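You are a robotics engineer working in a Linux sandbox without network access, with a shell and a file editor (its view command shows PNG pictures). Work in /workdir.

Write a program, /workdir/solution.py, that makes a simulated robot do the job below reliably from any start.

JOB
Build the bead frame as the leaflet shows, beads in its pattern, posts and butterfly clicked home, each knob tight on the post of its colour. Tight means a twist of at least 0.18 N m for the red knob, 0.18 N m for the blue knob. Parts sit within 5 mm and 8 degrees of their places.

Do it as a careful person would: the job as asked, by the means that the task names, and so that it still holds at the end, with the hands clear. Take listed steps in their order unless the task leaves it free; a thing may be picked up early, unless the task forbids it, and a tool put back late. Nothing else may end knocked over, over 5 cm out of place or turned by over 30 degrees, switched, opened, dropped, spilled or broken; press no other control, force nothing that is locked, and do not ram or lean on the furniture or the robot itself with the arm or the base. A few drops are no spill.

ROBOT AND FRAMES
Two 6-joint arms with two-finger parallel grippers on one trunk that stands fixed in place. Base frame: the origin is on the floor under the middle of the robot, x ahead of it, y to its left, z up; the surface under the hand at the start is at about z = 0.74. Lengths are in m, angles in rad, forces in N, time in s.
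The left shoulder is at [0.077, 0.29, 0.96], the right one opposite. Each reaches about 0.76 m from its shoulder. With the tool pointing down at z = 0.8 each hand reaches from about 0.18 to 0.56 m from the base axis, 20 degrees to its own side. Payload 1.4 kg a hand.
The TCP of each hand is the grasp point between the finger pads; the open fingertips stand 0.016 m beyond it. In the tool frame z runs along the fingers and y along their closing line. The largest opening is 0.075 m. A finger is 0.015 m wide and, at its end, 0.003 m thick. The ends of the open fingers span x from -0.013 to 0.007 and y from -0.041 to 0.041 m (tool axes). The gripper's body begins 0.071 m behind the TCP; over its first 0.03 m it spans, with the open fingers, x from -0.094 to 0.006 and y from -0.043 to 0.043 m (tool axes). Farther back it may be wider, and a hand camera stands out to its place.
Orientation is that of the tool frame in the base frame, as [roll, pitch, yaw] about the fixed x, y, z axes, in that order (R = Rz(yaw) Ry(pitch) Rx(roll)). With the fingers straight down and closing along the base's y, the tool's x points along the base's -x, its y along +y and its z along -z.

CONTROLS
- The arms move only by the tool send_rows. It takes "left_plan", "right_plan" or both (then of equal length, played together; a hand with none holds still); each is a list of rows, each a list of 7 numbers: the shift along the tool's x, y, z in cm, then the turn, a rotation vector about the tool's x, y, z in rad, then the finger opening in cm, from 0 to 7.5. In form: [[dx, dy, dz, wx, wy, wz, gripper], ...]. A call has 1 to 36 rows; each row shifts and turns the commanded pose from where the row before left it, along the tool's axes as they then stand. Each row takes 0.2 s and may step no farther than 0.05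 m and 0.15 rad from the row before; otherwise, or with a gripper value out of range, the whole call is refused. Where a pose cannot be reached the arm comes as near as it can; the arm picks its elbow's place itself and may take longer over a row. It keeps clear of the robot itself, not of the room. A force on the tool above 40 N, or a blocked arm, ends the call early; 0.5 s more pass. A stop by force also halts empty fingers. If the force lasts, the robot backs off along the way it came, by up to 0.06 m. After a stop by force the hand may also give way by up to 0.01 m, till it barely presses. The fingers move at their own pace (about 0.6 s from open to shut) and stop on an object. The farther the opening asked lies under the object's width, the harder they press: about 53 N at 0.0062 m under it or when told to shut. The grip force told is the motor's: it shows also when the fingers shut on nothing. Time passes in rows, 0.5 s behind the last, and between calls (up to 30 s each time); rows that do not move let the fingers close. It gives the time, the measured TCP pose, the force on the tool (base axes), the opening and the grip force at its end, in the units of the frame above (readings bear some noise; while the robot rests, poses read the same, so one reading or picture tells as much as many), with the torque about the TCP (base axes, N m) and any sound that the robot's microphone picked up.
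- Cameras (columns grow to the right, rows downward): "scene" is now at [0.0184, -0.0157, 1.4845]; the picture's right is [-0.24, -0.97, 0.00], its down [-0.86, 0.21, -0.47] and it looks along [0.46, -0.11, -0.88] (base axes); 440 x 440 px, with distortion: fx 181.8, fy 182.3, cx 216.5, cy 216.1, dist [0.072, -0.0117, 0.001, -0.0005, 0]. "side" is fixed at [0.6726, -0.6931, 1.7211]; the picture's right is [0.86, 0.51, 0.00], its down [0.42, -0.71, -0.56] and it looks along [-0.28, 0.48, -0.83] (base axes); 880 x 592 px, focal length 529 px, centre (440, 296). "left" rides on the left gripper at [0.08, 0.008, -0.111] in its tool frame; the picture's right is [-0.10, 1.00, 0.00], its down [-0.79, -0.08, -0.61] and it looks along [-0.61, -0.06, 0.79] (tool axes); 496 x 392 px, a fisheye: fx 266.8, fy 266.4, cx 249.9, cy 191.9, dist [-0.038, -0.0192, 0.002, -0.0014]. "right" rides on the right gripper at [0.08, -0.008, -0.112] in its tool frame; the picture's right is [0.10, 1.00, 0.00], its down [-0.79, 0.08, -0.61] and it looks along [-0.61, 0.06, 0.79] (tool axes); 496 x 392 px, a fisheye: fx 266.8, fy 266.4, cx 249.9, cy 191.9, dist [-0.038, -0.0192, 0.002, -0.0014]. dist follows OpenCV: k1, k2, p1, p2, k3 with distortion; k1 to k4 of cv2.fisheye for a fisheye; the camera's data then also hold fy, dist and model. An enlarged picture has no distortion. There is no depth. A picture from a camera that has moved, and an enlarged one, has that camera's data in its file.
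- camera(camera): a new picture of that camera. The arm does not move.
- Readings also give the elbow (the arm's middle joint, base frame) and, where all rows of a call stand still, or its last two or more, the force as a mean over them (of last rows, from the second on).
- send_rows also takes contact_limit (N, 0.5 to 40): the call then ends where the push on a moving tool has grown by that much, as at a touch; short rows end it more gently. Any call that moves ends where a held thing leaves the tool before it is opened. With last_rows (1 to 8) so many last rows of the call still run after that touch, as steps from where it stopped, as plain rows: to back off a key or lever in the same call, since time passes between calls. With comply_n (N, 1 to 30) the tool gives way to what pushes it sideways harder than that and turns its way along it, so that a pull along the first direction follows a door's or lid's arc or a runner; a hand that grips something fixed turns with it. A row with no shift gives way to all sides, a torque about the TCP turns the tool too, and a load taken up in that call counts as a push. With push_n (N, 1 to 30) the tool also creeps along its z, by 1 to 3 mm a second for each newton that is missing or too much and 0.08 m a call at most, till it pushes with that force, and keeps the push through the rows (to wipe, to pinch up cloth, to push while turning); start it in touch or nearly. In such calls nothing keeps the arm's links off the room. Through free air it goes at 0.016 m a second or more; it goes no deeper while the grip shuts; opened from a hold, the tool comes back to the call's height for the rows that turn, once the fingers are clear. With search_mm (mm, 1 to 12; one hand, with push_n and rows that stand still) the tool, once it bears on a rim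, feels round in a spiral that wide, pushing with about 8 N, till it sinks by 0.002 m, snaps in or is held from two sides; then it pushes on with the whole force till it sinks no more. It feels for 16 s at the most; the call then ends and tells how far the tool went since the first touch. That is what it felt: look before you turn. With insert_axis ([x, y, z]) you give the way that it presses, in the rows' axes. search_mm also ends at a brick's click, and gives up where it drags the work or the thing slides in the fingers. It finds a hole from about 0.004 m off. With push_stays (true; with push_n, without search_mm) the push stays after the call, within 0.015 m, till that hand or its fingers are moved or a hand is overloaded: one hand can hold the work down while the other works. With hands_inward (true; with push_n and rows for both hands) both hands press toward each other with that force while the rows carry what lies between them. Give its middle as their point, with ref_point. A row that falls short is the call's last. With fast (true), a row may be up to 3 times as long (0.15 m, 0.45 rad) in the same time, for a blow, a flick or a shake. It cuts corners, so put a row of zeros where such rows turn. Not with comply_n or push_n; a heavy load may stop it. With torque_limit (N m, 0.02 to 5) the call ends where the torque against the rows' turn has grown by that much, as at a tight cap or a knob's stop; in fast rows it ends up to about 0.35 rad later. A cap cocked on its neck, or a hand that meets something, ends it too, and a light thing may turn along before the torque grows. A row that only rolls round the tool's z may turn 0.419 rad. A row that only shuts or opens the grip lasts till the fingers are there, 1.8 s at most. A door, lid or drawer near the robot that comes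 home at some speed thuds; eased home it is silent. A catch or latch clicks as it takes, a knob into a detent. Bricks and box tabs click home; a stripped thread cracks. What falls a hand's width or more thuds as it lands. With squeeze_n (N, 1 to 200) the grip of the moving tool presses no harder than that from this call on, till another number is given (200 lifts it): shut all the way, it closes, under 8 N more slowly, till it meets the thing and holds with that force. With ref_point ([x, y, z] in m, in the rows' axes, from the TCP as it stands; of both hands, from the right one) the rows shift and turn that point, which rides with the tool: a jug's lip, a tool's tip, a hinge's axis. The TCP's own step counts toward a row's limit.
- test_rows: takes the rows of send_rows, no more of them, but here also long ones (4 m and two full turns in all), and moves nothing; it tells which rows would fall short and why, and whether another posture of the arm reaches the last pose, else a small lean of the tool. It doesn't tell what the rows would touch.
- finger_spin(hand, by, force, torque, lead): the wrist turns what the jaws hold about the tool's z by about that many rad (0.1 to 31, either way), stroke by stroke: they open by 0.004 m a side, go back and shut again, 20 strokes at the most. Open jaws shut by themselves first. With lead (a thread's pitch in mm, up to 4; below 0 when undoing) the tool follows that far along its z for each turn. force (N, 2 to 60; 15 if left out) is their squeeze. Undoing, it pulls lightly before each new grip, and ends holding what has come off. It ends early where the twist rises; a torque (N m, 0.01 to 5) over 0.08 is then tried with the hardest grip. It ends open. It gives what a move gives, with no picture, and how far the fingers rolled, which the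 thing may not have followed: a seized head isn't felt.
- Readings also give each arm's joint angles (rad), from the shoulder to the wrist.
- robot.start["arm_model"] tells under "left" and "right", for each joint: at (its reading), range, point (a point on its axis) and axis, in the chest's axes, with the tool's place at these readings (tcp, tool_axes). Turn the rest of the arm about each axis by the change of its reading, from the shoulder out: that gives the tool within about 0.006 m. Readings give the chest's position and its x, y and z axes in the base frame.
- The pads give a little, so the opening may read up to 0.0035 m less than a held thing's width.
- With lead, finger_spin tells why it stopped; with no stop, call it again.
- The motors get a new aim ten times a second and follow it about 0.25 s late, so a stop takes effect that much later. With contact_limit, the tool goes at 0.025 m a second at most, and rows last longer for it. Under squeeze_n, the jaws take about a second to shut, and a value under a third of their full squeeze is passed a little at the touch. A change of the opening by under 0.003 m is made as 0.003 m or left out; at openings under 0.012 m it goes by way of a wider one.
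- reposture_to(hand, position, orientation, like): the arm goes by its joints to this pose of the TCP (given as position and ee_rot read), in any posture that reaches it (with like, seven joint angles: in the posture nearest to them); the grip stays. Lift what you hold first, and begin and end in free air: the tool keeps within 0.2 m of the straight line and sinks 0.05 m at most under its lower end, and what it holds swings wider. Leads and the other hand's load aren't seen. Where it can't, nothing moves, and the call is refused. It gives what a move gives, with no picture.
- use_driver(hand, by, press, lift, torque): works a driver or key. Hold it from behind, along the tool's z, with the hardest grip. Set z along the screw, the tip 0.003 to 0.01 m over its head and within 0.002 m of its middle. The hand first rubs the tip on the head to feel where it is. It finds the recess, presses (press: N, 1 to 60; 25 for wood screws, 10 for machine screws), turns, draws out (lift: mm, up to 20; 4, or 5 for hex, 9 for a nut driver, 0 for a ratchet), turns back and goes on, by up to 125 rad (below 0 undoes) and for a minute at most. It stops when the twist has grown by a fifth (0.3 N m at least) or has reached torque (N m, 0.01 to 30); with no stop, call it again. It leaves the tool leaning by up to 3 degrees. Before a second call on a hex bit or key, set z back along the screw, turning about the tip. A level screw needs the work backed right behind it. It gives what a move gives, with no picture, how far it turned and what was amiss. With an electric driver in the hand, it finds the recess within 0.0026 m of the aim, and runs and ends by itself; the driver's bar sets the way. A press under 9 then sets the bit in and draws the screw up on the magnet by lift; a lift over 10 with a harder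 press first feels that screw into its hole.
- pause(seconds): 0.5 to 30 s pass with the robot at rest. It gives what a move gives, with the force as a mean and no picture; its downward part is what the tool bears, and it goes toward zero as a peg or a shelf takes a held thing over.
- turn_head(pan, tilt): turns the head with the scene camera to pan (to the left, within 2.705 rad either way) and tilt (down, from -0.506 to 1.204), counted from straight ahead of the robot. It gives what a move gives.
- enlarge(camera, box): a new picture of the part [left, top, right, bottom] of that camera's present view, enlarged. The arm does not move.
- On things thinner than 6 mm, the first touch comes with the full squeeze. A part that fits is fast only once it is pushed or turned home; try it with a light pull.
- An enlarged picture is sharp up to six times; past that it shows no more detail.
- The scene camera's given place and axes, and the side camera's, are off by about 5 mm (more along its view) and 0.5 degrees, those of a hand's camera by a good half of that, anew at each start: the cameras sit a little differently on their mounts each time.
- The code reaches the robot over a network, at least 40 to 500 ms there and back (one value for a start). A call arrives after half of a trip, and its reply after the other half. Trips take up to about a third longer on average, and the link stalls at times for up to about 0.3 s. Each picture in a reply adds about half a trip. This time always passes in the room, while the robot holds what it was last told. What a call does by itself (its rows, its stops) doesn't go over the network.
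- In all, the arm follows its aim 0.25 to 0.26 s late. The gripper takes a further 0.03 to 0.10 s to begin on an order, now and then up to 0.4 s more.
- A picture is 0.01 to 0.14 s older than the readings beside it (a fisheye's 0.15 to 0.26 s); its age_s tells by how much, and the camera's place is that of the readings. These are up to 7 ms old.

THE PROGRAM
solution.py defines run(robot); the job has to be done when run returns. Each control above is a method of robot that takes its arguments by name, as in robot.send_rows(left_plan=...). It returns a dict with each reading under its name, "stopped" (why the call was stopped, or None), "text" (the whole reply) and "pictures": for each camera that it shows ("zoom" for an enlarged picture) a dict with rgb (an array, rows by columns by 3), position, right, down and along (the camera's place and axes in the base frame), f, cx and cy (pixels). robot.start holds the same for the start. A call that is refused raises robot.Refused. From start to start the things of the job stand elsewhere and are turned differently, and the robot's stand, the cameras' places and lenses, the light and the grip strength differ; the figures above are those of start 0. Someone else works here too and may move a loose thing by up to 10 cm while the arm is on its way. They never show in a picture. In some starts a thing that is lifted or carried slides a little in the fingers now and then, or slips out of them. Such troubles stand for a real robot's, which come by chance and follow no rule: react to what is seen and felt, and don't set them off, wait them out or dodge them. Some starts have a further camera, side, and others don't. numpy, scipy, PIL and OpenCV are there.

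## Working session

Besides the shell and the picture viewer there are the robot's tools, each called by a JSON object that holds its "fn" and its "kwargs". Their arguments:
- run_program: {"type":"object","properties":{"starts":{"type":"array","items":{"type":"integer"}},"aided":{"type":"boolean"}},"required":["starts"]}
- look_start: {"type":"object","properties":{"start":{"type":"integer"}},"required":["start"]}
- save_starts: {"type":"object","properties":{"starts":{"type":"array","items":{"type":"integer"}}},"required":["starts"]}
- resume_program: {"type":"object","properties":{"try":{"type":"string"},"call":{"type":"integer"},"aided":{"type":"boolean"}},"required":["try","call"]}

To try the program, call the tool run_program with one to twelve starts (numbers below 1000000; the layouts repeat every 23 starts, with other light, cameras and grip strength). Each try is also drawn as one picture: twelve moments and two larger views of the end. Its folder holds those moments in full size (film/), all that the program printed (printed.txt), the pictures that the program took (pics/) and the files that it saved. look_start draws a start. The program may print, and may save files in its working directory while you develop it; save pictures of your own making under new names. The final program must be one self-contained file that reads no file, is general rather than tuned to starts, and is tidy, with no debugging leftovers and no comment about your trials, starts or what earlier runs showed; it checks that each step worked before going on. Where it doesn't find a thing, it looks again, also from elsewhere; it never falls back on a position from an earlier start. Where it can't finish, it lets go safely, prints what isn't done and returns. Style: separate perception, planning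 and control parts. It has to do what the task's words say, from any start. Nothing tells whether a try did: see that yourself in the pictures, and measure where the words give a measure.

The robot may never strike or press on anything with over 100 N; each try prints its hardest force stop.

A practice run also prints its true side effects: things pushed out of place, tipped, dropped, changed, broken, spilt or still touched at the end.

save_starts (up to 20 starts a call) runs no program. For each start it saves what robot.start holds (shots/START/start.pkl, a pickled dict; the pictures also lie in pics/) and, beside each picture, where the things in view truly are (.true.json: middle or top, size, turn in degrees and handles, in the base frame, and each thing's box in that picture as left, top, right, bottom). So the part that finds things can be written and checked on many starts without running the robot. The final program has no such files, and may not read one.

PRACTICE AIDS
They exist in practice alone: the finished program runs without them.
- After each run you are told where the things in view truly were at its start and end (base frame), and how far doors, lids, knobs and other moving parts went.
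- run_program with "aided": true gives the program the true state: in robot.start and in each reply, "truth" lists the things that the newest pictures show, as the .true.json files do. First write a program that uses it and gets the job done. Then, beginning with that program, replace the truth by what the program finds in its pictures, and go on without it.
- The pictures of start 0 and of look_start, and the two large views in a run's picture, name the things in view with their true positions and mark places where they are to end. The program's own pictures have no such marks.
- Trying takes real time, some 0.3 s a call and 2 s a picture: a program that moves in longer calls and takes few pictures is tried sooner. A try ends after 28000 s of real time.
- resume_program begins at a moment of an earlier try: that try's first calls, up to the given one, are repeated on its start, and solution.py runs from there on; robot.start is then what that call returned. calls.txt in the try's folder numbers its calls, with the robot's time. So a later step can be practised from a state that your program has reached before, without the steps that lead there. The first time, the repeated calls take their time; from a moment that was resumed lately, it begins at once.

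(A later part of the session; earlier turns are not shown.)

```bash
cd /workdir && cat src/g_control.py src/h_workshop.py
```

```text
# ======================================================================================
# Control: the arms and the cameras.
# ======================================================================================

class Trouble(Exception):
    """A step went wrong in a way that a new look may mend."""


def read_pose(reply, hand):
    return frame(reply[hand + "_position"], Rotation.from_euler("xyz", reply[hand + "_ee_rot"]).as_matrix())


class Arm:
    """One arm. Its methods take true poses; the commands are given in terms of the readings."""

    def __init__(self, robot, hand):
        self.robot, self.hand, self.load = robot, hand, None
        self.note(robot.start)
        self.model = ArmModel(hand, inverse(self.reading) @ given_pose(robot.start["pictures"][hand]))
        self.opening, self.snaps = WIDEST, 0
        self.start_afresh()

    def start_afresh(self):
        """Takes the command to be where the arm is, without trim for friction or bracing for a push."""
        self.command, self.trim, self.bracing = self.reading, np.zeros(6), np.eye(4)

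    def note(self, reply):
        self.reading, self.width = read_pose(reply, self.hand), reply[self.hand + "_width"]
        if self.load:
            self.load.thing.pose = self.pose @ self.load.pose

    @property
    def joints(self):
        return self.model.true_joints(solve_joints(self.hand, self.reading))

    @property
    def pose(self):
        return self.model.tool(self.joints)

    @property
    def parked(self):
        return np.abs(self.joints - PARKED).max() < 0.15

    @property
    def downward(self):
        """The direction in the readings that truly leads straight down."""
        high, low = self.model.reading(self.model.solve(np.array([self.pose, raised(self.pose, -0.005)])))
        return unit(low[:3, 3] - high[:3, 3])

    def rows_through(self, commands):
        steps = [inverse(a) @ b for a, b in zip(commands, commands[1:])]
        return {self.hand + "_plan": [[float(v) for v in (*step[:3, 3] * 100, *rotation_vector(step[:3, :3]), self.opening * 100)]
                                      for step in steps]}

    def finish(self, reply, options):
        """Takes in a reply; where the robot went its own way, later rows start from where it is."""
        self.note(reply)
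        self.snaps += "snap" in reply["text"]
        if "push_n" in options:
            self.command = frame(self.downward * (self.command[2, 3] - self.reading[2, 3])) @ self.command
            self.trim[2] = 0
        if reply["stopped"] or "search_mm" in options or gap(self.reading, self.command)[0] > 0.04:
            self.start_afresh()
        if self.load and self.opening == 0 and self.width < self.load.width - 0.008:
            raise Trouble(f"the {self.load.thing.kind} has slipped out of the {self.hand} hand")

    def send(self, commands, **options):
        for first in range(0, len(commands), 36):
            part = [self.command, *commands[first:first + 36]]
            reply = self.robot.send_rows(**self.rows_through(part), **options)
            self.command = part[-1]
            self.finish(reply, options)
            if reply["stopped"]:
                break
        return reply

    def commands_along(self, route):
        """A command for each row of a move through postures, slowing down at each of them."""
        commands = []
        for a, b in zip(route, route[1:]):
            fine = np.linspace(0, 1, 40)
            tools = forward(self.hand, a + (b - a) * fine[:, None])[0]
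            turns = np.linalg.norm(rotation_vector(np.swapaxes(tools[:-1, :3, :3], 1, 2) @ tools[1:, :3, :3]), axis=1)
            rows = np.maximum(np.linalg.norm(np.diff(tools[:, :3, 3], axis=0), axis=1) / 0.04, turns / 0.125)
            rows = np.r_[0, np.cumsum(np.maximum(rows, np.abs(b - a).max() / 39 / 0.2))] + 1e-9 * fine
            count = int(rows[-1] + 2.2)
            speeds = np.minimum(1, np.minimum(np.arange(count), np.arange(count)[::-1]) * 0.5 + 0.4)
            shares = np.interp(np.cumsum(speeds) / speeds.sum() * rows[-1], rows, fine)
            commands += list(self.model.reading(a + (b - a) * shares[:, None]))
        return commands

    def follow(self, route):
        self.start_afresh()
        reply = self.send(self.commands_along(route))
        if reply["stopped"] or gap(self.pose, self.model.tool(route[-1]))[0] > 0.04:
            raise Trouble(f"the {self.hand} arm was held up on its way")

    def glide(self, *poses, step=0.014, swing=0.08, **options):
        """Moves in straight lines through the poses."""
        commands, last = [], self.command
        for pose in poses:
            joints = self.model.solve(pose)
            if self.model.slack(joints) < -0.12:
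                raise Trouble(f"a pose is out of the {self.hand} arm's reach")
            command = nudged(self.model.reading(joints), self.trim)
            distance, angle = gap(command, last)
            commands += list(between(last, command, int(max(distance / step, angle / swing)) + 1))
            last = command
        return self.send(commands, **options)

    def creep(self, *poses):
        """Moves through poses one call at a time, making up for friction and load from what the readings show."""
        for pose in poses:
            self.glide(pose)
            limit = np.repeat((0.03, 0.08), 3)
            miss = difference(pose, self.pose)
            self.trim = np.clip(self.trim + miss * np.where(np.abs(miss) > 0.1 * limit, 0.9, 0.6), -limit, limit)

    def fingers(self, opening):
        self.opening = opening
        return self.send([self.command])

    def press(self, force, search=None, rows=5):
        """Pushes straight down with this force, feeling round for a hole if search (mm) is given."""
        options = {"search_mm": search} if search else {}
        axis = [float(v) for v in self.downward @ (self.command @ self.bracing)[:3, :3]]
        return self.send([self.command] * rows, push_n=force, insert_axis=axis, **options)

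    def brace(self, force):
        """Winds each soft joint up by as much as it gives under this downward push, so that the push stays straight."""
        joints = solve_joints(self.hand, self.reading)
        wound = forward(self.hand, joints - force * joint_effects(self.hand, joints)[:, 2] / STIFFNESS)[0]
        before, self.bracing = self.bracing, inverse(self.reading) @ wound
        rows = self.rows_through([before, *between(before, self.bracing, 3 + int(gap(before, self.bracing)[0] / 0.015))])
        self.finish(self.robot.send_rows(**rows), {})


class Load:
    """A thing in a hand: its pose in the tool frame, and its width between the pads."""

    def __init__(self, thing, pose, width):
        self.thing, self.pose, self.width = thing, pose, width


class Cameras:
    def __init__(self, robot, arms):
        self.robot, self.arms = robot, arms
        self.lenses = {name: robot.start["pictures"][name] for name in GREY_PATCH}
        self.gains = {name: white_balance(name, picture) for name, picture in self.lenses.items()}
        self.calibration = Calibration({hand: arm.model for hand, arm in arms.items()})
        self.head = given_pose(self.lenses["scene"])

    def turn_head(self, pan, tilt):
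        self.robot.turn_head(pan=pan, tilt=tilt)
        self.head = given_pose(self.robot.camera(camera="scene")["pictures"]["scene"])

    def pose(self, name):
        reading = self.head if name == "scene" else solve_joints(name, self.arms[name].reading)
        return self.calibration.camera_pose(name, reading)

    def blinds(self, name):
        """The robot's own bodies that may hide things from this camera."""
        if name in self.arms:
            return [(self.arms[name].pose, solid) for solid in gripper_solids(self.arms[name].width)]
        return [body for arm in self.arms.values() if not arm.parked for body in arm_bodies(arm.model, arm.joints, arm.width)]

    def close_ups(self, name, bodies, others, most=4):
        """Sharp views that together show most of the visible outline of the bodies."""
        lens, arm, blinds = self.lenses[name], self.arms.get(name), self.blinds(name)
        points = outline(blank_view(self.pose(name), blinds), bodies, others + blinds)[0]
        pixels = lens_pixels(lens, apply(inverse(self.pose(name)), points))
        left = ((pixels > 5) & (pixels < np.array(lens["rgb"].shape[1::-1]) - 5)).all(1)
        tiles, views = np.abs(pixels[:, None] - pixels).max(2) < (75 if arm else 40), []
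        while len(views) < most and left.sum() > 8 and (tiles & left).sum(1).max() > 8:
            tile = tiles[np.argmax((tiles & left).sum(1))] & left
            views.append(self.look(name, points[tile], 0.006))
            left &= ~tile
        return views

    def look(self, name, points, pad=0.0):
        """An enlarged view of the points, with pad metres to spare around them."""
        lens, local = self.lenses[name], apply(inverse(self.pose(name)), points)
        size = np.array(lens["rgb"].shape[1::-1])
        pixels = np.clip(lens_pixels(lens, local), 0, size)
        half = np.ptp(pixels, axis=0).max() / 2 + pad * lens["f"] / np.linalg.norm(local, axis=1).mean()
        half = int(np.clip(half, size.max() / 12 + 1, size.min() / 2))
        middle = np.clip((pixels.min(0) + pixels.max(0)) / 2, half, size - half).astype(int)
        for _ in range(3):
            picture = self.robot.enlarge(camera=name, box=[int(v) for v in (*middle - half, *middle + half)])["pictures"]["zoom"]
            reading = given_pose(picture)
            if name == "scene":
                break
            arm = self.arms[name]
            before, arm.reading = arm.reading, reading @ inverse(arm.model.given_mount)
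            reading = solve_joints(name, arm.reading)
            if gap(before, arm.reading)[0] < 0.0005:
                break
        view = View(picture["rgb"] * self.gains[name], picture["f"], (picture["cx"] - 0.5, picture["cy"] - 0.5),
                    self.calibration.camera_pose(name, reading), self.blinds(name))
        view.reading = reading
        return view
# ======================================================================================
# The workshop: the looks and moves that every step is made of.
# ======================================================================================

def box_corners(low, high):
    return np.array(list(itertools.product(*zip(low, high))), float)


def corners_of(thing):
    return apply(thing.pose, np.vstack([solid.bounds for solid in thing.shape.solids]))


def stray(shape, a, b):
    """How far the shape's farthest point moves from one pose to the other."""
    return np.linalg.norm(apply(a, shape.corners) - apply(b, shape.corners), axis=1).max()


def nearest_twin(thing, pose):
    """The turn that leaves the thing looking the same and brings it nearest to the pose."""
    twins = thing.shape.twins
    if thing.shape.order > 4:
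        twins = twins[::thing.shape.order]
        rest = inverse(thing.pose)[None] @ pose
        twins = np.array([twin @ turn(Z * heading(inverse(twin) @ rest[0])) for twin in twins])
    return min(twins, key=lambda twin: gap(thing.pose @ twin, pose)[1])


class Workshop:
    """Knows what is where on the table, and handles single things."""

    def __init__(self, robot):
        self.robot = robot
        self.arms = {hand: Arm(robot, hand) for hand in SIDES}
        self.models = {hand: arm.model for hand, arm in self.arms.items()}
        self.cameras = Cameras(robot, self.arms)
        self.things, self.table, self.base, self.pattern = [], None, None, None
        self.margin = 0.035

    def others(self, *things):
        return [thing for thing in self.things if thing not in things]

    def loose(self, kind):
        return [thing for thing in self.things if thing.kind == kind and thing.seat is None]

    def room(self, arm, margin=None):
        things = self.others(arm.load.thing) if arm.load else self.things
        load = arm.load and (arm.load.thing, arm.load.pose)
        return Room(arm.model, things, max(arm.width, arm.opening), load, margin or self.margin)

    # ---- moving ----

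    def go(self, arm, joints):
        """Moves to a posture by a roomy way; failing that, it first edges out of where it is, then takes a narrow way."""
        route = self.room(arm).path(arm.joints, joints)
        if route is None and self.back_away(arm, 0.0, self.margin):
            route = self.room(arm).path(arm.joints, joints)
        for margin in (0.012, 0.005):
            route = self.room(arm, margin).path(arm.joints, joints) if route is None else route
        if route is None:
            raise Trouble(f"there is no clear way for the {arm.hand} arm")
        arm.follow(route)

    def travel(self, arm, joints):
        """Moves one arm through the open, with the other out of its way."""
        for other in self.arms.values():
            if other is not arm:
                self.park(other)
        self.go(arm, joints)

    def park(self, arm):
        """Takes the arm out of the head's view; a load stays over the table."""
        if arm.load:
            self.go(arm, WAITING)
        elif not arm.parked:
            self.go(arm, PARKED)

    def back_away(self, arm, least=0.01, roomy=ROOMY):
        way = self.room(arm).way_out(arm.pose, least, roomy)
        if way is not None:
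            arm.glide(way)
        return way is not None

    # ---- looking ----

    def view_from_above(self):
        for arm in self.arms.values():
            self.park(arm)
        tiles = [box_corners((x, y, TABLE), (x + 0.42, y + 0.42, TABLE)) for x in (0.1, 0.5) for y in (-1.0, -0.6, -0.2, 0.2)]
        return top_view([self.cameras.look("scene", tile, 0.01) for tile in tiles])

    def read_leaflet(self):
        tiles = [box_corners((0.6, y, TABLE), (0.8, y + 0.6, TABLE + 0.3)) for y in (-0.75, -0.2)]
        axes = LOOKING_DOWN @ turn(X * 50 * DEG)[:3, :3]
        pose, _ = find_leaflet(stitch([self.cameras.look("scene", tile) for tile in tiles], axes, 600, (450, 220), (850, 420)))
        halves = [apply(pose @ SHEET_POSE, box_corners((0, y, 0), (0, y + SHEET[0] / 2, SHEET[1]))) for y in (-SHEET[0] / 2, 0)]
        views = [self.cameras.look("scene", half, 0.02) for half in halves]
        return read_pattern(stitch(views, axes, 1000, (750, 350), (1400, 700)), pose)

    def survey(self):
        """Reads the leaflet, and finds the table and what lies on it."""
        for arm in self.arms.values():
            if not arm.parked:
                arm.follow(np.array([arm.joints, np.r_[arm.joints[0], PARKED[1:]], PARKED]))
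        for pan, tilt in ((0.0, 0.85), (0.25, 0.7), (-0.3, 0.7), HEAD):
            self.cameras.turn_head(pan, tilt)
            self.pattern, pose = self.read_leaflet()
            if self.pattern:
                break
        self.cameras.turn_head(*HEAD)
        top = self.view_from_above()
        self.table = find_table(top)
        self.things = find_kit(top, [Thing("leaflet", level(pose))], self.table)
        if not self.pattern or not self.loose("base"):
            raise Trouble("the leaflet's pattern or the base is not to be made out")
        self.base = self.loose("base")[0]

    def look_again(self):
        """Finds the frame anew, and the loose things that have left their places."""
        top = self.view_from_above()
        held = [arm.load.thing for arm in self.arms.values() if arm.load]
        built = [thing for thing in self.things if thing.seat is not None]
        kept = [thing for thing in self.others(self.base, *built)
                if thing.kind == "leaflet" or thing in held or still_there(top, thing, self.others(thing))]
        if self.base not in held:
            pose = find_frame(top, self.frame_solids(built), self.base.pose, bodies_of(kept))
            if pose is None:
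                raise Trouble("the frame is not to be found")
            self.set_base(pose)
        self.things = find_kit(top, kept + [self.base] + built, self.table, fallen=True)

    def calibrate(self, count):
        """Shows the base to all cameras, to learn how the arms and the cameras truly stand."""
        base, calibration = self.base, self.cameras.calibration
        calibration.new_place(base.pose)
        others = bodies_of(self.others(base))
        for arm in self.arms.values():
            self.park(arm)
        view = self.cameras.look("scene", corners_of(base), 0.02)
        fit = fit_outline([view], base.shape.solids, base.pose, spread(base.pose, [0.01] * 3, [0.03] * 3), others)
        if fit.support < 0.4:
            raise Trouble("the base is not where it was seen")
        calibration.add("scene", view, fit)
        for arm in self.arms.values():
            todo = lookouts(self.room(arm), apply(base.pose, base.shape.skin[::25]), self.others(base), count)
            while todo:
                joints = todo.pop(int(np.argmin([np.abs(joints - arm.joints).max() for joints in todo])))
                if self.room(arm).path(arm.joints, joints) is None:
                    continue
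                self.travel(arm, joints)
                view = self.cameras.look(arm.hand, corners_of(base), 0.04)
                doubt = spread(base.pose, [0.012] * 3, [0.05] * 3, pivot=view.eye)
                start = rough_match(view, base.shape.solids, base.pose, doubt, others)
                fit = fit_outline([view], base.shape.solids, base.pose, doubt, others, 16.0, start)
                if fit.support > 0.5:
                    calibration.add(arm.hand, view, fit)
                    base.pose = calibration.solve()

    def measure(self, name, solids, pose, others, doubts, turns=(0,), also=()):
        """Fits solids to a new view, within the first of the doubts that will do, and then to close-ups if it is coarse.

        also holds views from other cameras that count as well.
        """
        corners = apply(pose, np.vstack([solid.bounds for solid in solids]))
        view, best = self.cameras.look(name, corners, 0.014), None
        for doubt in doubts:
            fit = locate([view, *also], solids, pose, doubt, others, turns)
            if best is None or fit.merit > best[0].merit + 0.06:
                best = fit, doubt
            if best[0].merit > 0.85:
                break
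        fit, doubt = best
        if fit.support < 0.5 or fit.seen < 15:
            return None
        if view.focal < 1.8 * self.cameras.lenses[name]["f"]:
            return self.refine(name, solids, pose, others, doubt, fit.pose, fit.pose, also)
        return fit.pose

    def refine(self, name, solids, pose, others, doubt, start, otherwise=None, also=()):
        views = self.cameras.close_ups(name, [(start, solid) for solid in solids], others)
        fit = views and fit_outline([*views, *also], solids, pose, doubt, others, 8.0, start)
        return fit.pose if fit and fit.support > 0.55 else otherwise

    def examine(self, name, thing, *doubts, also=()):
        """The thing's pose in a new view of the place where it should be, or None."""
        turns = np.array([0, 1, -1]) * 15 * DEG if "knob" in thing.kind else (0,)
        pose = self.measure(name, thing.shape.details, thing.pose, bodies_of(self.others(thing)), doubts, turns, also)
        return None if pose is None else pose @ nearest_twin(Thing(thing.kind, pose), thing.pose)

    def find_again(self, arm, thing):
        """Measures a resting thing with the hand's camera; false if it is not seen about where it was."""
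        tilt = 0.05 if thing.kind in STAND_DEPTH else 0.01
        pose = self.examine(arm.hand, thing, spread(thing.pose, (0.003, 0.003, 0.002), (0.006, 0.006, 0.06), pivot=thing.centre),
                            spread(thing.pose, (0.007, 0.007, 0.003), (tilt, tilt, 0.2), pivot=thing.centre))
        if pose is not None:
            thing.pose = pose
        return pose is not None

    def viewpoints(self, arm, thing, count=2):
        """Pauses where the arm is, and then at further places from which its camera sees the thing."""
        if not arm.parked:
            yield
        points = apply(thing.pose, thing.shape.skin[::len(thing.shape.skin) // 40 + 1])
        for joints in lookouts(self.room(arm), points, self.others(thing), count, 0.3):
            if self.room(arm).path(arm.joints, joints) is not None:
                self.travel(arm, joints)
                yield

    def check_load(self, arm, least=0.0, also=()):
        """Measures how the load sits between the fingers; a change of less than least is put down to a poor view."""
        load, tool = arm.load, arm.pose
        pose = self.examine(arm.hand, load.thing, *(
            spread(load.thing.pose, (slide, 0.001, 0.7 * slide), (0.008, 10 * slide, 0.008), tool[:3, :3], tool[:3, 3])
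            for slide in (0.002, 0.006, 0.015)), also=also)
        if pose is not None and stray(load.thing.shape, pose, load.thing.pose) >= least:
            load.thing.pose, load.pose = pose, inverse(arm.pose) @ pose
        return pose is not None

    def head_views(self, thing):
        """A view of the thing from the head, set right by the frame that it also shows; none if that is hidden."""
        view = self.cameras.look("scene", np.vstack([corners_of(thing), corners_of(self.base)]), 0.01)
        doubt = spread(self.base.pose, [0.003] * 3, [0.003] * 3)
        fit = fit_outline([view], self.base.shape.solids, self.base.pose, doubt, bodies_of(self.others(self.base)))
        log('  head view', mm(difference(fit.pose, self.base.pose)), round(fit.support, 2), fit.seen)
        view.pose = self.base.pose @ inverse(fit.pose) @ view.pose
        return [view] if fit.support > 0.6 and fit.seen > 60 else []

    def watch_load(self, arm):
        """Measures with the head's camera where a long load is, at the height that the arm gives it."""
        load = arm.load
        pose = self.examine("scene", load.thing, spread(load.thing.pose, (0.003, 0.003, 0.0005), (0.003, 0.003, 0.02)))
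        if pose is not None:
            load.thing.pose, load.pose = pose, inverse(arm.pose) @ pose
        return pose is not None

    def set_base(self, pose):
        self.base.pose = pose
        for thing in self.things:
            if thing.seat is not None:
                thing.pose = pose @ thing.seat

    def frame_solids(self, parts):
        return self.base.shape.solids + [Solid(apply(thing.seat, solid.corners), solid.colour)
                                         for thing in parts for solid in thing.shape.details]

    def check_frame(self, name, just_seen=False):
        """Measures the base, with the posts and the rail if they are on it."""
        firm = [thing for thing in self.things if thing.seat is not None and thing.kind.endswith(("post", "rail"))]
        solids = self.frame_solids(firm)
        others, guess = bodies_of(self.others(self.base, *firm)), level(self.base.pose)
        doubt = spread(guess, (0.004, 0.004, 0.002), (0.006, 0.006, 0.015))
        pose = self.refine(name, solids, guess, others, doubt, self.base.pose) if just_seen else None
        if pose is None:
            pose = self.measure(name, solids, guess, others, [doubt])
        if pose is not None:
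            self.set_base(pose)
        return pose is not None

    # ---- handling ----

    def take(self, plan):
        """Comes up to the thing, looking twice whether it is still there, and lifts it."""
        arm, thing, seen = self.arms[plan.hand], plan.thing, plan.thing.centre
        arm.fingers(opening_for(plan.width))
        room, tool = self.room(arm), thing.pose @ plan.grasp
        stops = [inverse(tool) @ stop for least in (0.065, 0.03) if (stop := room.way_out(tool, least)) is not None]
        if not stops:
            raise Trouble(f"there is no way in to the {thing.kind}")
        self.travel(arm, arm.model.solve(tool @ stops[0]))
        found = self.find_again(arm, thing)
        if found and len(stops) > 1 and np.linalg.norm(thing.centre - seen) < 0.012:
            arm.creep(thing.pose @ plan.grasp @ stops[1])
            found = self.find_again(arm, thing)
        if not found or np.linalg.norm(thing.centre - seen) > 0.012:
            thing.failed_grasps.append(plan.grasp)
            raise Trouble(f"the {thing.kind} is not where it was seen")
        tool = thing.pose @ plan.grasp
        arm.creep(*between(tool @ stops[-1], tool, 4))
        arm.fingers(0)
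        if abs(arm.width + 0.0015 - plan.width) > 0.005:
            thing.failed_grasps.append(plan.grasp)
            raise Trouble(f"the {arm.hand} hand has missed the {thing.kind}")
        arm.load = Load(thing, inverse(tool) @ thing.pose, plan.width)
        lifted = raised(tool, lift_height(thing))
        arm.glide(*between(tool, lifted, 4))
        if gap(arm.pose, lifted)[0] > 0.008:
            arm.creep(lifted, lifted)
        return arm

    def let_go(self, arm):
        """Opens the fingers a little and backs away."""
        load, arm.load = arm.load, None
        arm.fingers(opening_for(load.width, 0.005))
        self.back_away(arm, 0.03)
        return load.thing

    def put_down(self, arm, pose):
        self.travel(arm, arm.model.solve(raised(pose, 0.028) @ inverse(arm.load.pose)))
        self.check_load(arm)
        tool = pose @ inverse(arm.load.pose)
        arm.creep(raised(tool, 0.016), raised(tool, 0.008))
        arm.glide(raised(tool, -0.002), step=0.005)
        thing = self.let_go(arm)
        thing.pose = pose
        if not any(self.find_again(arm, thing) for _ in self.viewpoints(arm, thing, 1)):
            raise Trouble(f"the {thing.kind} has not stayed where it was put")

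    def recover(self):
        """Gets the hands clear after a mishap, and looks at the table anew."""
        for arm in self.arms.values():
            if arm.load and arm.width < arm.load.width - 0.008:
                self.things.remove(arm.load.thing)
                arm.load = None
            if not arm.parked:
                if not arm.load and arm.opening == 0:
                    arm.fingers(opening_for(arm.width, 0.006))
                self.back_away(arm, 0.0)
        self.look_again()
```

```bash
cd /workdir && cat src/i_job.py
```

```text
# ======================================================================================
# The job.
# ======================================================================================

TWIST = 0.36                             # what a knob is tightened to: twice the twist asked for, as its reading is rough


class Aim:
    """A held part on its way down to its seat. The offset is what touches have taught."""

    def __init__(self, arm, base, step, seat):
        self.arm, self.base, self.step, self.seat, self.offset = arm, base, step, seat, np.zeros(3)

    def tool(self, height):
        """The tool's pose that holds the part so far above its seat."""
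        return frame(self.offset + Z * height) @ self.base.pose @ self.seat @ inverse(self.arm.load.pose)

    @property
    def miss(self):
        """From the seat to the part, at the end that goes in."""
        thing = self.arm.load.thing
        foot = thing.shape.centre * (1 - np.sign(self.seat[2, 2]))
        return apply(thing.pose, foot) - apply(self.base.pose @ self.seat, foot) - self.offset

    @property
    def wide(self):
        """The level miss, at the worse end of a long part."""
        turn_miss = difference(self.arm.pose, self.tool(0))[5]
        return np.linalg.norm(self.miss[:2]) + abs(turn_miss) * self.arm.load.thing.shape.corners[:, 0].max()

    @property
    def height(self):
        return self.miss[2]

    def learn(self, excess):
        """The part has touched while it seemed so much too high. Pictures leave most doubt along the line of sight."""
        sight = unit((self.arm.pose @ self.arm.model.mount)[:3, 3] - apply(self.base.pose @ self.seat, Z * 0))
        self.offset = np.clip(self.offset + sight * excess / max(sight[2], 0.4), -0.008, 0.008)


class Job(Workshop):
    def __init__(self, robot):
        super().__init__(robot)
        self.steps, self.done = [], 0

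    @property
    def mishaps(self):
        """Besides troubles and refusals: what a calculation raises when a picture gives it nothing to work on."""
        return Trouble, self.robot.Refused, ValueError, IndexError, np.linalg.LinAlgError, cv2.error

    def persist(self, action, *arguments, tries=6):
        """Does the action, recovering and beginning it again when it runs into trouble."""
        for attempt in range(tries):
            try:
                if attempt and self.base:
                    self.recover()
                return action(*arguments)
            except self.mishaps as trouble:
                log(traceback.format_exc() * (not isinstance(trouble, Trouble)))
                print(f"Trouble: {trouble}.")
        raise Trouble("the same step has failed again and again")

    def do(self):
        self.persist(self.survey, tries=3)
        self.steps = building_steps(self.pattern)
        self.persist(self.calibrate, 6)
        self.margin = 0.02
        self.persist(self.look_again)
        self.persist(self.set_up_base)
        self.persist(self.calibrate, 3)
        for step in self.steps:
            self.persist(self.build, step)
            self.done += 1

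    # ---- getting things ready ----

    def holder(self):
        return next((arm for arm in self.arms.values() if arm.load), None)

    def shift_thing(self, plan):
        if plan is None:
            raise Trouble("a thing that has to be moved is out of reach")
        self.put_down(self.take(plan), plan.end)

    def empty_hand(self):
        """Puts what is held on a free place of the table."""
        arm = self.holder()
        if arm:
            load = arm.load
            self.check_load(arm)
            pose = resting_place(self.models, arm.hand, load, self.others(load.thing), self.table)
            if pose is None:
                raise Trouble(f"there is no place to put the {load.thing.kind}")
            self.put_down(arm, pose)

    def set_up_base(self):
        """Puts the base where both hands can work on it from above."""
        self.empty_hand()
        sites = building_sites(self.models, self.base, self.things, self.table)
        if not sites:
            raise Trouble("there is no room to build in")
        site, in_way = sites[0]
        for thing in in_way:
            goal = next(step for step in self.steps if step.kind == thing.kind).goal(site)
            self.shift_thing(stopover(self.models, thing, self.others(thing), self.table, goal, [Thing("base", site)]))
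        self.shift_thing(Planner(self.models, self.base, self.others(self.base)).transfer(Goal([site], 0.02)))

    def fetch(self, step):
        """Gets a part for the step into a hand that can build it in."""
        goal, arm = step.goal(self.base.pose), self.holder()
        if arm and arm.load.thing.kind == step.kind and self.check_load(arm) and self.end_for(arm, goal) is not None:
            return arm
        self.empty_hand()
        for _ in range(4):
            loose = sorted(self.loose(step.kind), key=lambda thing: reaches(self.models, thing.centre).min())
            plans = [plan for thing in loose if (plan := Planner(self.models, thing, self.others(thing)).transfer(goal))]
            if plans:
                return self.take(min(plans, key=lambda plan: plan.cost))
            if not loose:
                break
            self.shift_thing(next(filter(None, (
                stopover(self.models, thing, self.others(thing), self.table, goal) for thing in loose)), None))
        raise Trouble(f"no {step.kind} can be brought to its place")

    # ---- aiming ----

    def end_for(self, arm, goal):
        load = arm.load
        return Planner(self.models, load.thing, self.others(load.thing)).best_end(arm.hand, inverse(load.pose), load.width, goal)

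    def hover(self, arm, step):
        """Brings the load to above its place, and measures it and the frame."""
        for _ in range(2):
            end = self.end_for(arm, step.goal(self.base.pose))
            if end is None:
                raise Trouble(f"the {step.kind} sits too far askew in the hand")
            aim = Aim(arm, self.base, step, inverse(self.base.pose) @ end)
            self.travel(arm, arm.model.solve(self.showing(aim)))
            if self.size_up(aim) < 0.012:
                break
        return aim

    def showing(self, aim):
        arm, tool = aim.arm, aim.tool(aim.step.depth + HOVER + 0.016)
        if aim.step.kind == "rail":
            return tool
        return showing_pose(self.room(arm), tool, arm.load, self.others(arm.load.thing), self.base.pose[:3, 1],
                            self.cameras.pose("scene"))

    def size_up(self, aim):
        """Measures the load and the frame, and tells how far the load has moved in the fingers."""
        load, before = aim.arm.load, aim.arm.load.pose
        self.check_load(aim.arm)
        if not self.sight(aim):
            raise Trouble("the frame is not where it was seen")
        if load.thing.shape.tall and (also := self.head_views(load.thing)):
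            self.check_load(aim.arm, also=also)
        return stray(load.thing.shape, load.pose, before)

    def sight(self, aim, just_seen=False):
        """Measures the frame under the load. The rail hides it from the hand's camera, so the head's looks at both."""
        if aim.step.kind == "rail":
            return self.check_frame("scene", just_seen) and self.watch_load(aim.arm)
        return self.check_frame(aim.arm.hand, just_seen)

    def align(self, aim):
        """Sinks to just above the first touch, looking and correcting on the way."""
        arm, rise = aim.arm, aim.step.depth + HOVER
        arm.creep(aim.tool(rise + 0.010), aim.tool(rise + 0.006))
        for extra in (0.002, 0.0, -0.001, -0.002):
            self.sight(aim, True)
            if extra == 0 and aim.step.kind != "rail":
                self.check_load(arm, 0.003)
            log('  miss', mm(np.r_[aim.miss, difference(arm.pose, aim.tool(0))[3:]]))
            if extra <= 0 and aim.wide < (0.0015 if aim.step.slide else 0.0008):
                break
            arm.creep(aim.tool(rise + extra))

    def aim_at_rod(self, aim):
        """A rod leans a little in its hole; this aims a bead at its top."""
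        rod = min((thing for thing in self.things if thing.kind == "rod"),
                  key=lambda thing: np.linalg.norm(thing.centre - (self.base.pose @ aim.seat)[:3, 3]))
        foot, top = sorted(apply(rod.pose, np.outer((0, ROD_LENGTH), Z)), key=lambda point: point[2])
        pose = self.examine(aim.arm.hand, rod, spread(rod.pose, [0.0003] * 3, (0.015, 0.015, 0.001), pivot=foot + Z * ROD_DEPTH / 2))
        if pose is not None:
            aim.offset = np.clip(apply(pose @ inverse(rod.pose), top) - top, -0.004, 0.004) * (1, 1, 0)

    # ---- building in ----

    def bear_down(self, aim, height, force=5):
        """Sinks with a light push till the part goes no farther or is at this height."""
        for _ in range(5):
            before = aim.height
            aim.arm.press(force, rows=int(np.clip((before - height) / 0.002, 4, 16)))
            log('  bear', mm(np.r_[aim.miss, 0, 0, 0]))
            if before - aim.height < 0.001 or aim.height < height + 0.002 and aim.step.slide:
                break

    def draw_out(self, aim):
        aim.arm.glide(raised(aim.arm.pose, max(0.004, aim.step.depth + HOVER + 0.008 - aim.height)), step=0.008)

    def try_again(self, aim):
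        """Lifts the load off and measures it anew; what touches have taught holds only if it has not moved."""
        self.draw_out(aim)
        aim.arm.glide(self.showing(aim))
        if self.size_up(aim) > 0.002:
            aim.offset = np.zeros(3)

    def plug_in(self, aim):
        """Sets a part into its hole, or over its stud, as far as a light push takes it."""
        arm, step = aim.arm, aim.step
        inside = step.short + min(0.005, (step.depth - step.short) / 2)
        for attempt in range(4):
            self.align(aim)
            self.bear_down(aim, step.short - 0.002)
            touch = aim.height
            if touch > max(step.depth - 0.006, inside - 0.0008) and (attempt > 1 or not arm.load.thing.shape.tall):
                arm.press(8, 4)
                self.bear_down(aim, step.short - 0.002)
            if step.short + 0.003 < aim.height < step.depth - 0.006:
                self.bear_down(aim, step.short, 9)
            if aim.height < inside:
                return
            aim.learn(touch - step.depth + 0.0005)
            log('LEARNED', aim.offset * 1000)
            self.try_again(aim)
        raise Trouble(f"the {step.kind} does not go in")

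    def thread_on(self, aim):
        """Puts a bead over its rod, and takes it down as far as the hand has room."""
        arm, step, load = aim.arm, aim.step, aim.arm.load
        for _ in range(4):
            self.aim_at_rod(aim)
            self.align(aim)
            self.bear_down(aim, step.depth - 0.016)
            if aim.height > step.depth - 0.010:
                arm.press(6, 6)
                self.bear_down(aim, step.depth - 0.016)
            if aim.height < step.depth - 0.010:
                break
            self.try_again(aim)
        else:
            raise Trouble(f"the {step.kind} does not go over the rod")
        planner = Planner(self.models, load.thing, self.others(load.thing))
        height = planner.descent(arm.hand, inverse(load.pose), load.width, self.base.pose @ aim.seat, step.goal(self.base.pose))[1]
        aim.offset = np.zeros(3)
        arm.glide(aim.tool(min(height, step.depth - 0.02) + 0.002), step=0.005, contact_limit=14)
        log('  release', mm(np.r_[aim.miss, 0, 0, 0]), height)

    def click_home(self, aim, snaps):
        """Pushes harder and harder till the part is heard to snap in."""
        arm, start = aim.arm, aim.arm.pose
        for force in (9, 13, 17, 21, 25, 30):
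            if arm.snaps > snaps or np.linalg.norm(difference(arm.pose, start)[:2]) > 0.008:
                break
            arm.brace(force - 3)
            arm.press(force)
            log('  click', force, mm(np.r_[aim.miss, 0, 0, 0]))
        arm.brace(0)
        arm.press(1)
        if arm.snaps == snaps:
            raise Trouble(f"the {aim.step.kind} has not clicked home")

    def set_in(self, step):
        """Fetches a part and puts it in its place; a knob is left on the start of its thread, still in the fingers."""
        arm = self.fetch(step)
        aim, snaps = self.hover(arm, step), arm.snaps
        try:
            (self.thread_on if step.slide else self.plug_in)(aim)
            if step.kind.endswith(("post", "butterfly")):
                self.click_home(aim, snaps)
        except Trouble:
            if arm.width > arm.load.width - 0.008:
                self.draw_out(aim)
            raise
        step.part = arm.load.thing
        step.part.seat = raised(aim.seat, step.short * step.kind.endswith("knob"))
        self.set_base(self.base.pose)
        if step.kind.endswith("knob"):
            arm.load = None
        else:
            self.let_go(arm)
        return arm

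    def grip_knob(self, arm, knob):
        """Shuts the fingers on a knob on its stud, with the wrist wound back for a stroke."""
        arm.fingers(0.050)
        if np.linalg.norm(arm.pose[:3, 3] - knob.centre) > 0.03:
            tools = about_knob(knob, np.arange(0, 360, 10) * DEG)
            tool = tools[np.argmax(arm.model.slack(arm.model.solve(tools)))]
            self.travel(arm, arm.model.solve(raised(tool, 0.03)))
            self.follow_knob(arm, knob)
            arm.creep(*between(arm.pose, stroke(arm.model, knob, arm.pose, 1)[0], 3))
        arm.glide(*stroke(arm.model, knob, arm.pose, 1)[::2], swing=0.14)
        self.follow_knob(arm, knob)
        arm.creep(stroke(arm.model, knob, arm.pose, 1)[0])
        arm.fingers(0)

    def follow_knob(self, arm, knob):
        """Measures how far down the knob has come, and where it has taken the frame."""
        pose = self.examine(arm.hand, knob, spread(knob.pose, [0.003] * 3, (0.006, 0.006, 0.3), pivot=knob.centre))
        if pose is None:
            raise Trouble(f"the {knob.kind} is not to be seen on its stud")
        knob.seat = flat(*knob.seat[:2, 3], heading(inverse(self.base.pose) @ pose), pose[2, 3] - self.base.pose[2, 3])
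        self.set_base(shift(*(pose - knob.pose)[:2, 3]) @ self.base.pose)

    def tighten(self, arm, tools, drag):
        """Turns through a stroke in small steps; true as soon as the twist has got high enough."""
        twists = [0.0]
        for tool in tools[1:]:
            twists.append(arm.glide(tool, swing=0.14)[arm.hand + "_moment"][2] - drag)
            if np.mean(twists[-2:]) > TWIST:
                break
        log('  twists', np.round(twists, 2))
        return np.mean(twists[-2:]) > TWIST

    def screw_tight(self, arm, step):
        """Turns the knob down in long strokes, and from near its seat on in small steps till it is tight."""
        knob, drags, resists = step.part, [0.08], False
        for number in range(24):
            if number or arm.opening:
                self.grip_knob(arm, knob)
            height, tools = knob.seat[2, 3] - step.seat[2, 3], stroke(arm.model, knob, arm.pose, -1)[::2]
            log('  stroke', round(height * 1000, 2), resists, drags[-1])
            if height > 0.0035 and not resists:
                push = {"push_n": 3} if height > step.short - 0.002 else {}
                reply = arm.glide(*tools, swing=0.14, torque_limit=0.4, **push)
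                drags.append(reply[arm.hand + "_moment"][2])
                resists = bool(reply["stopped"]) or drags[-1] > 0.28
            elif self.tighten(arm, tools, np.clip(np.median(drags), 0.04, 0.15)):
                arm.fingers(0.050)
                self.back_away(arm, 0.03)
                knob.seat = frame(step.seat[:3, 3], knob.seat[:3, :3])
                return
            else:
                resists = False
        raise Trouble(f"the {knob.kind} does not get tight")

    def build(self, step):
        """Does one step of the leaflet, or what is left of it after a mishap."""
        if step.part and sum(thing.kind == step.kind for thing in self.things) < KIT[step.kind]:
            self.things.append(step.part)
        if step.part in self.things:
            arm = min(self.arms.values(), key=lambda arm: arm.model.reach(step.part.centre))
        else:
            arm = self.set_in(step)
        try:
            if step.kind.endswith("knob"):
                self.screw_tight(arm, step)
            self.inspect(arm, step)
        except Trouble:
            self.things.remove(step.part)
            raise

    def inspect(self, arm, step):
        """Looks whether the part, now let go, sits in its place."""
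        part = step.part
        for _ in self.viewpoints(arm, part, 3):
            if self.check_frame(arm.hand) and self.find_again(arm, part):
                off = part.centre - apply(self.base.pose @ step.seat, part.shape.centre)
                log('RESULT', part.kind, mm(np.r_[off, 0, 0, 0]))
                self.set_base(self.base.pose)
                sight = unit(part.centre - self.cameras.pose(arm.hand)[:3, 3])
                if np.linalg.norm(off - 0.5 * sight * (off @ sight)) < 0.005:
                    return
        raise Trouble(f"the {part.kind} is not in its place")

    def wind_up(self):
        """Leaves the hands empty and clear, and says what is left to do."""
        for action in [self.empty_hand] + [functools.partial(self.park, arm) for arm in self.arms.values()]:
            try:
                action()
            except self.mishaps as trouble:
                print(f"Trouble: {trouble}.")
        left = [step.kind for step in self.steps[self.done:]] if self.steps else ["everything"]
        print("Not built in: " + ", ".join(left) + "." if left else "The bead frame is built.")


def run(robot):
    job = Job(robot)
    try:
        job.do()
    except Trouble as trouble:
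        print(f"Giving up: {trouble}.")
    job.wind_up()
```

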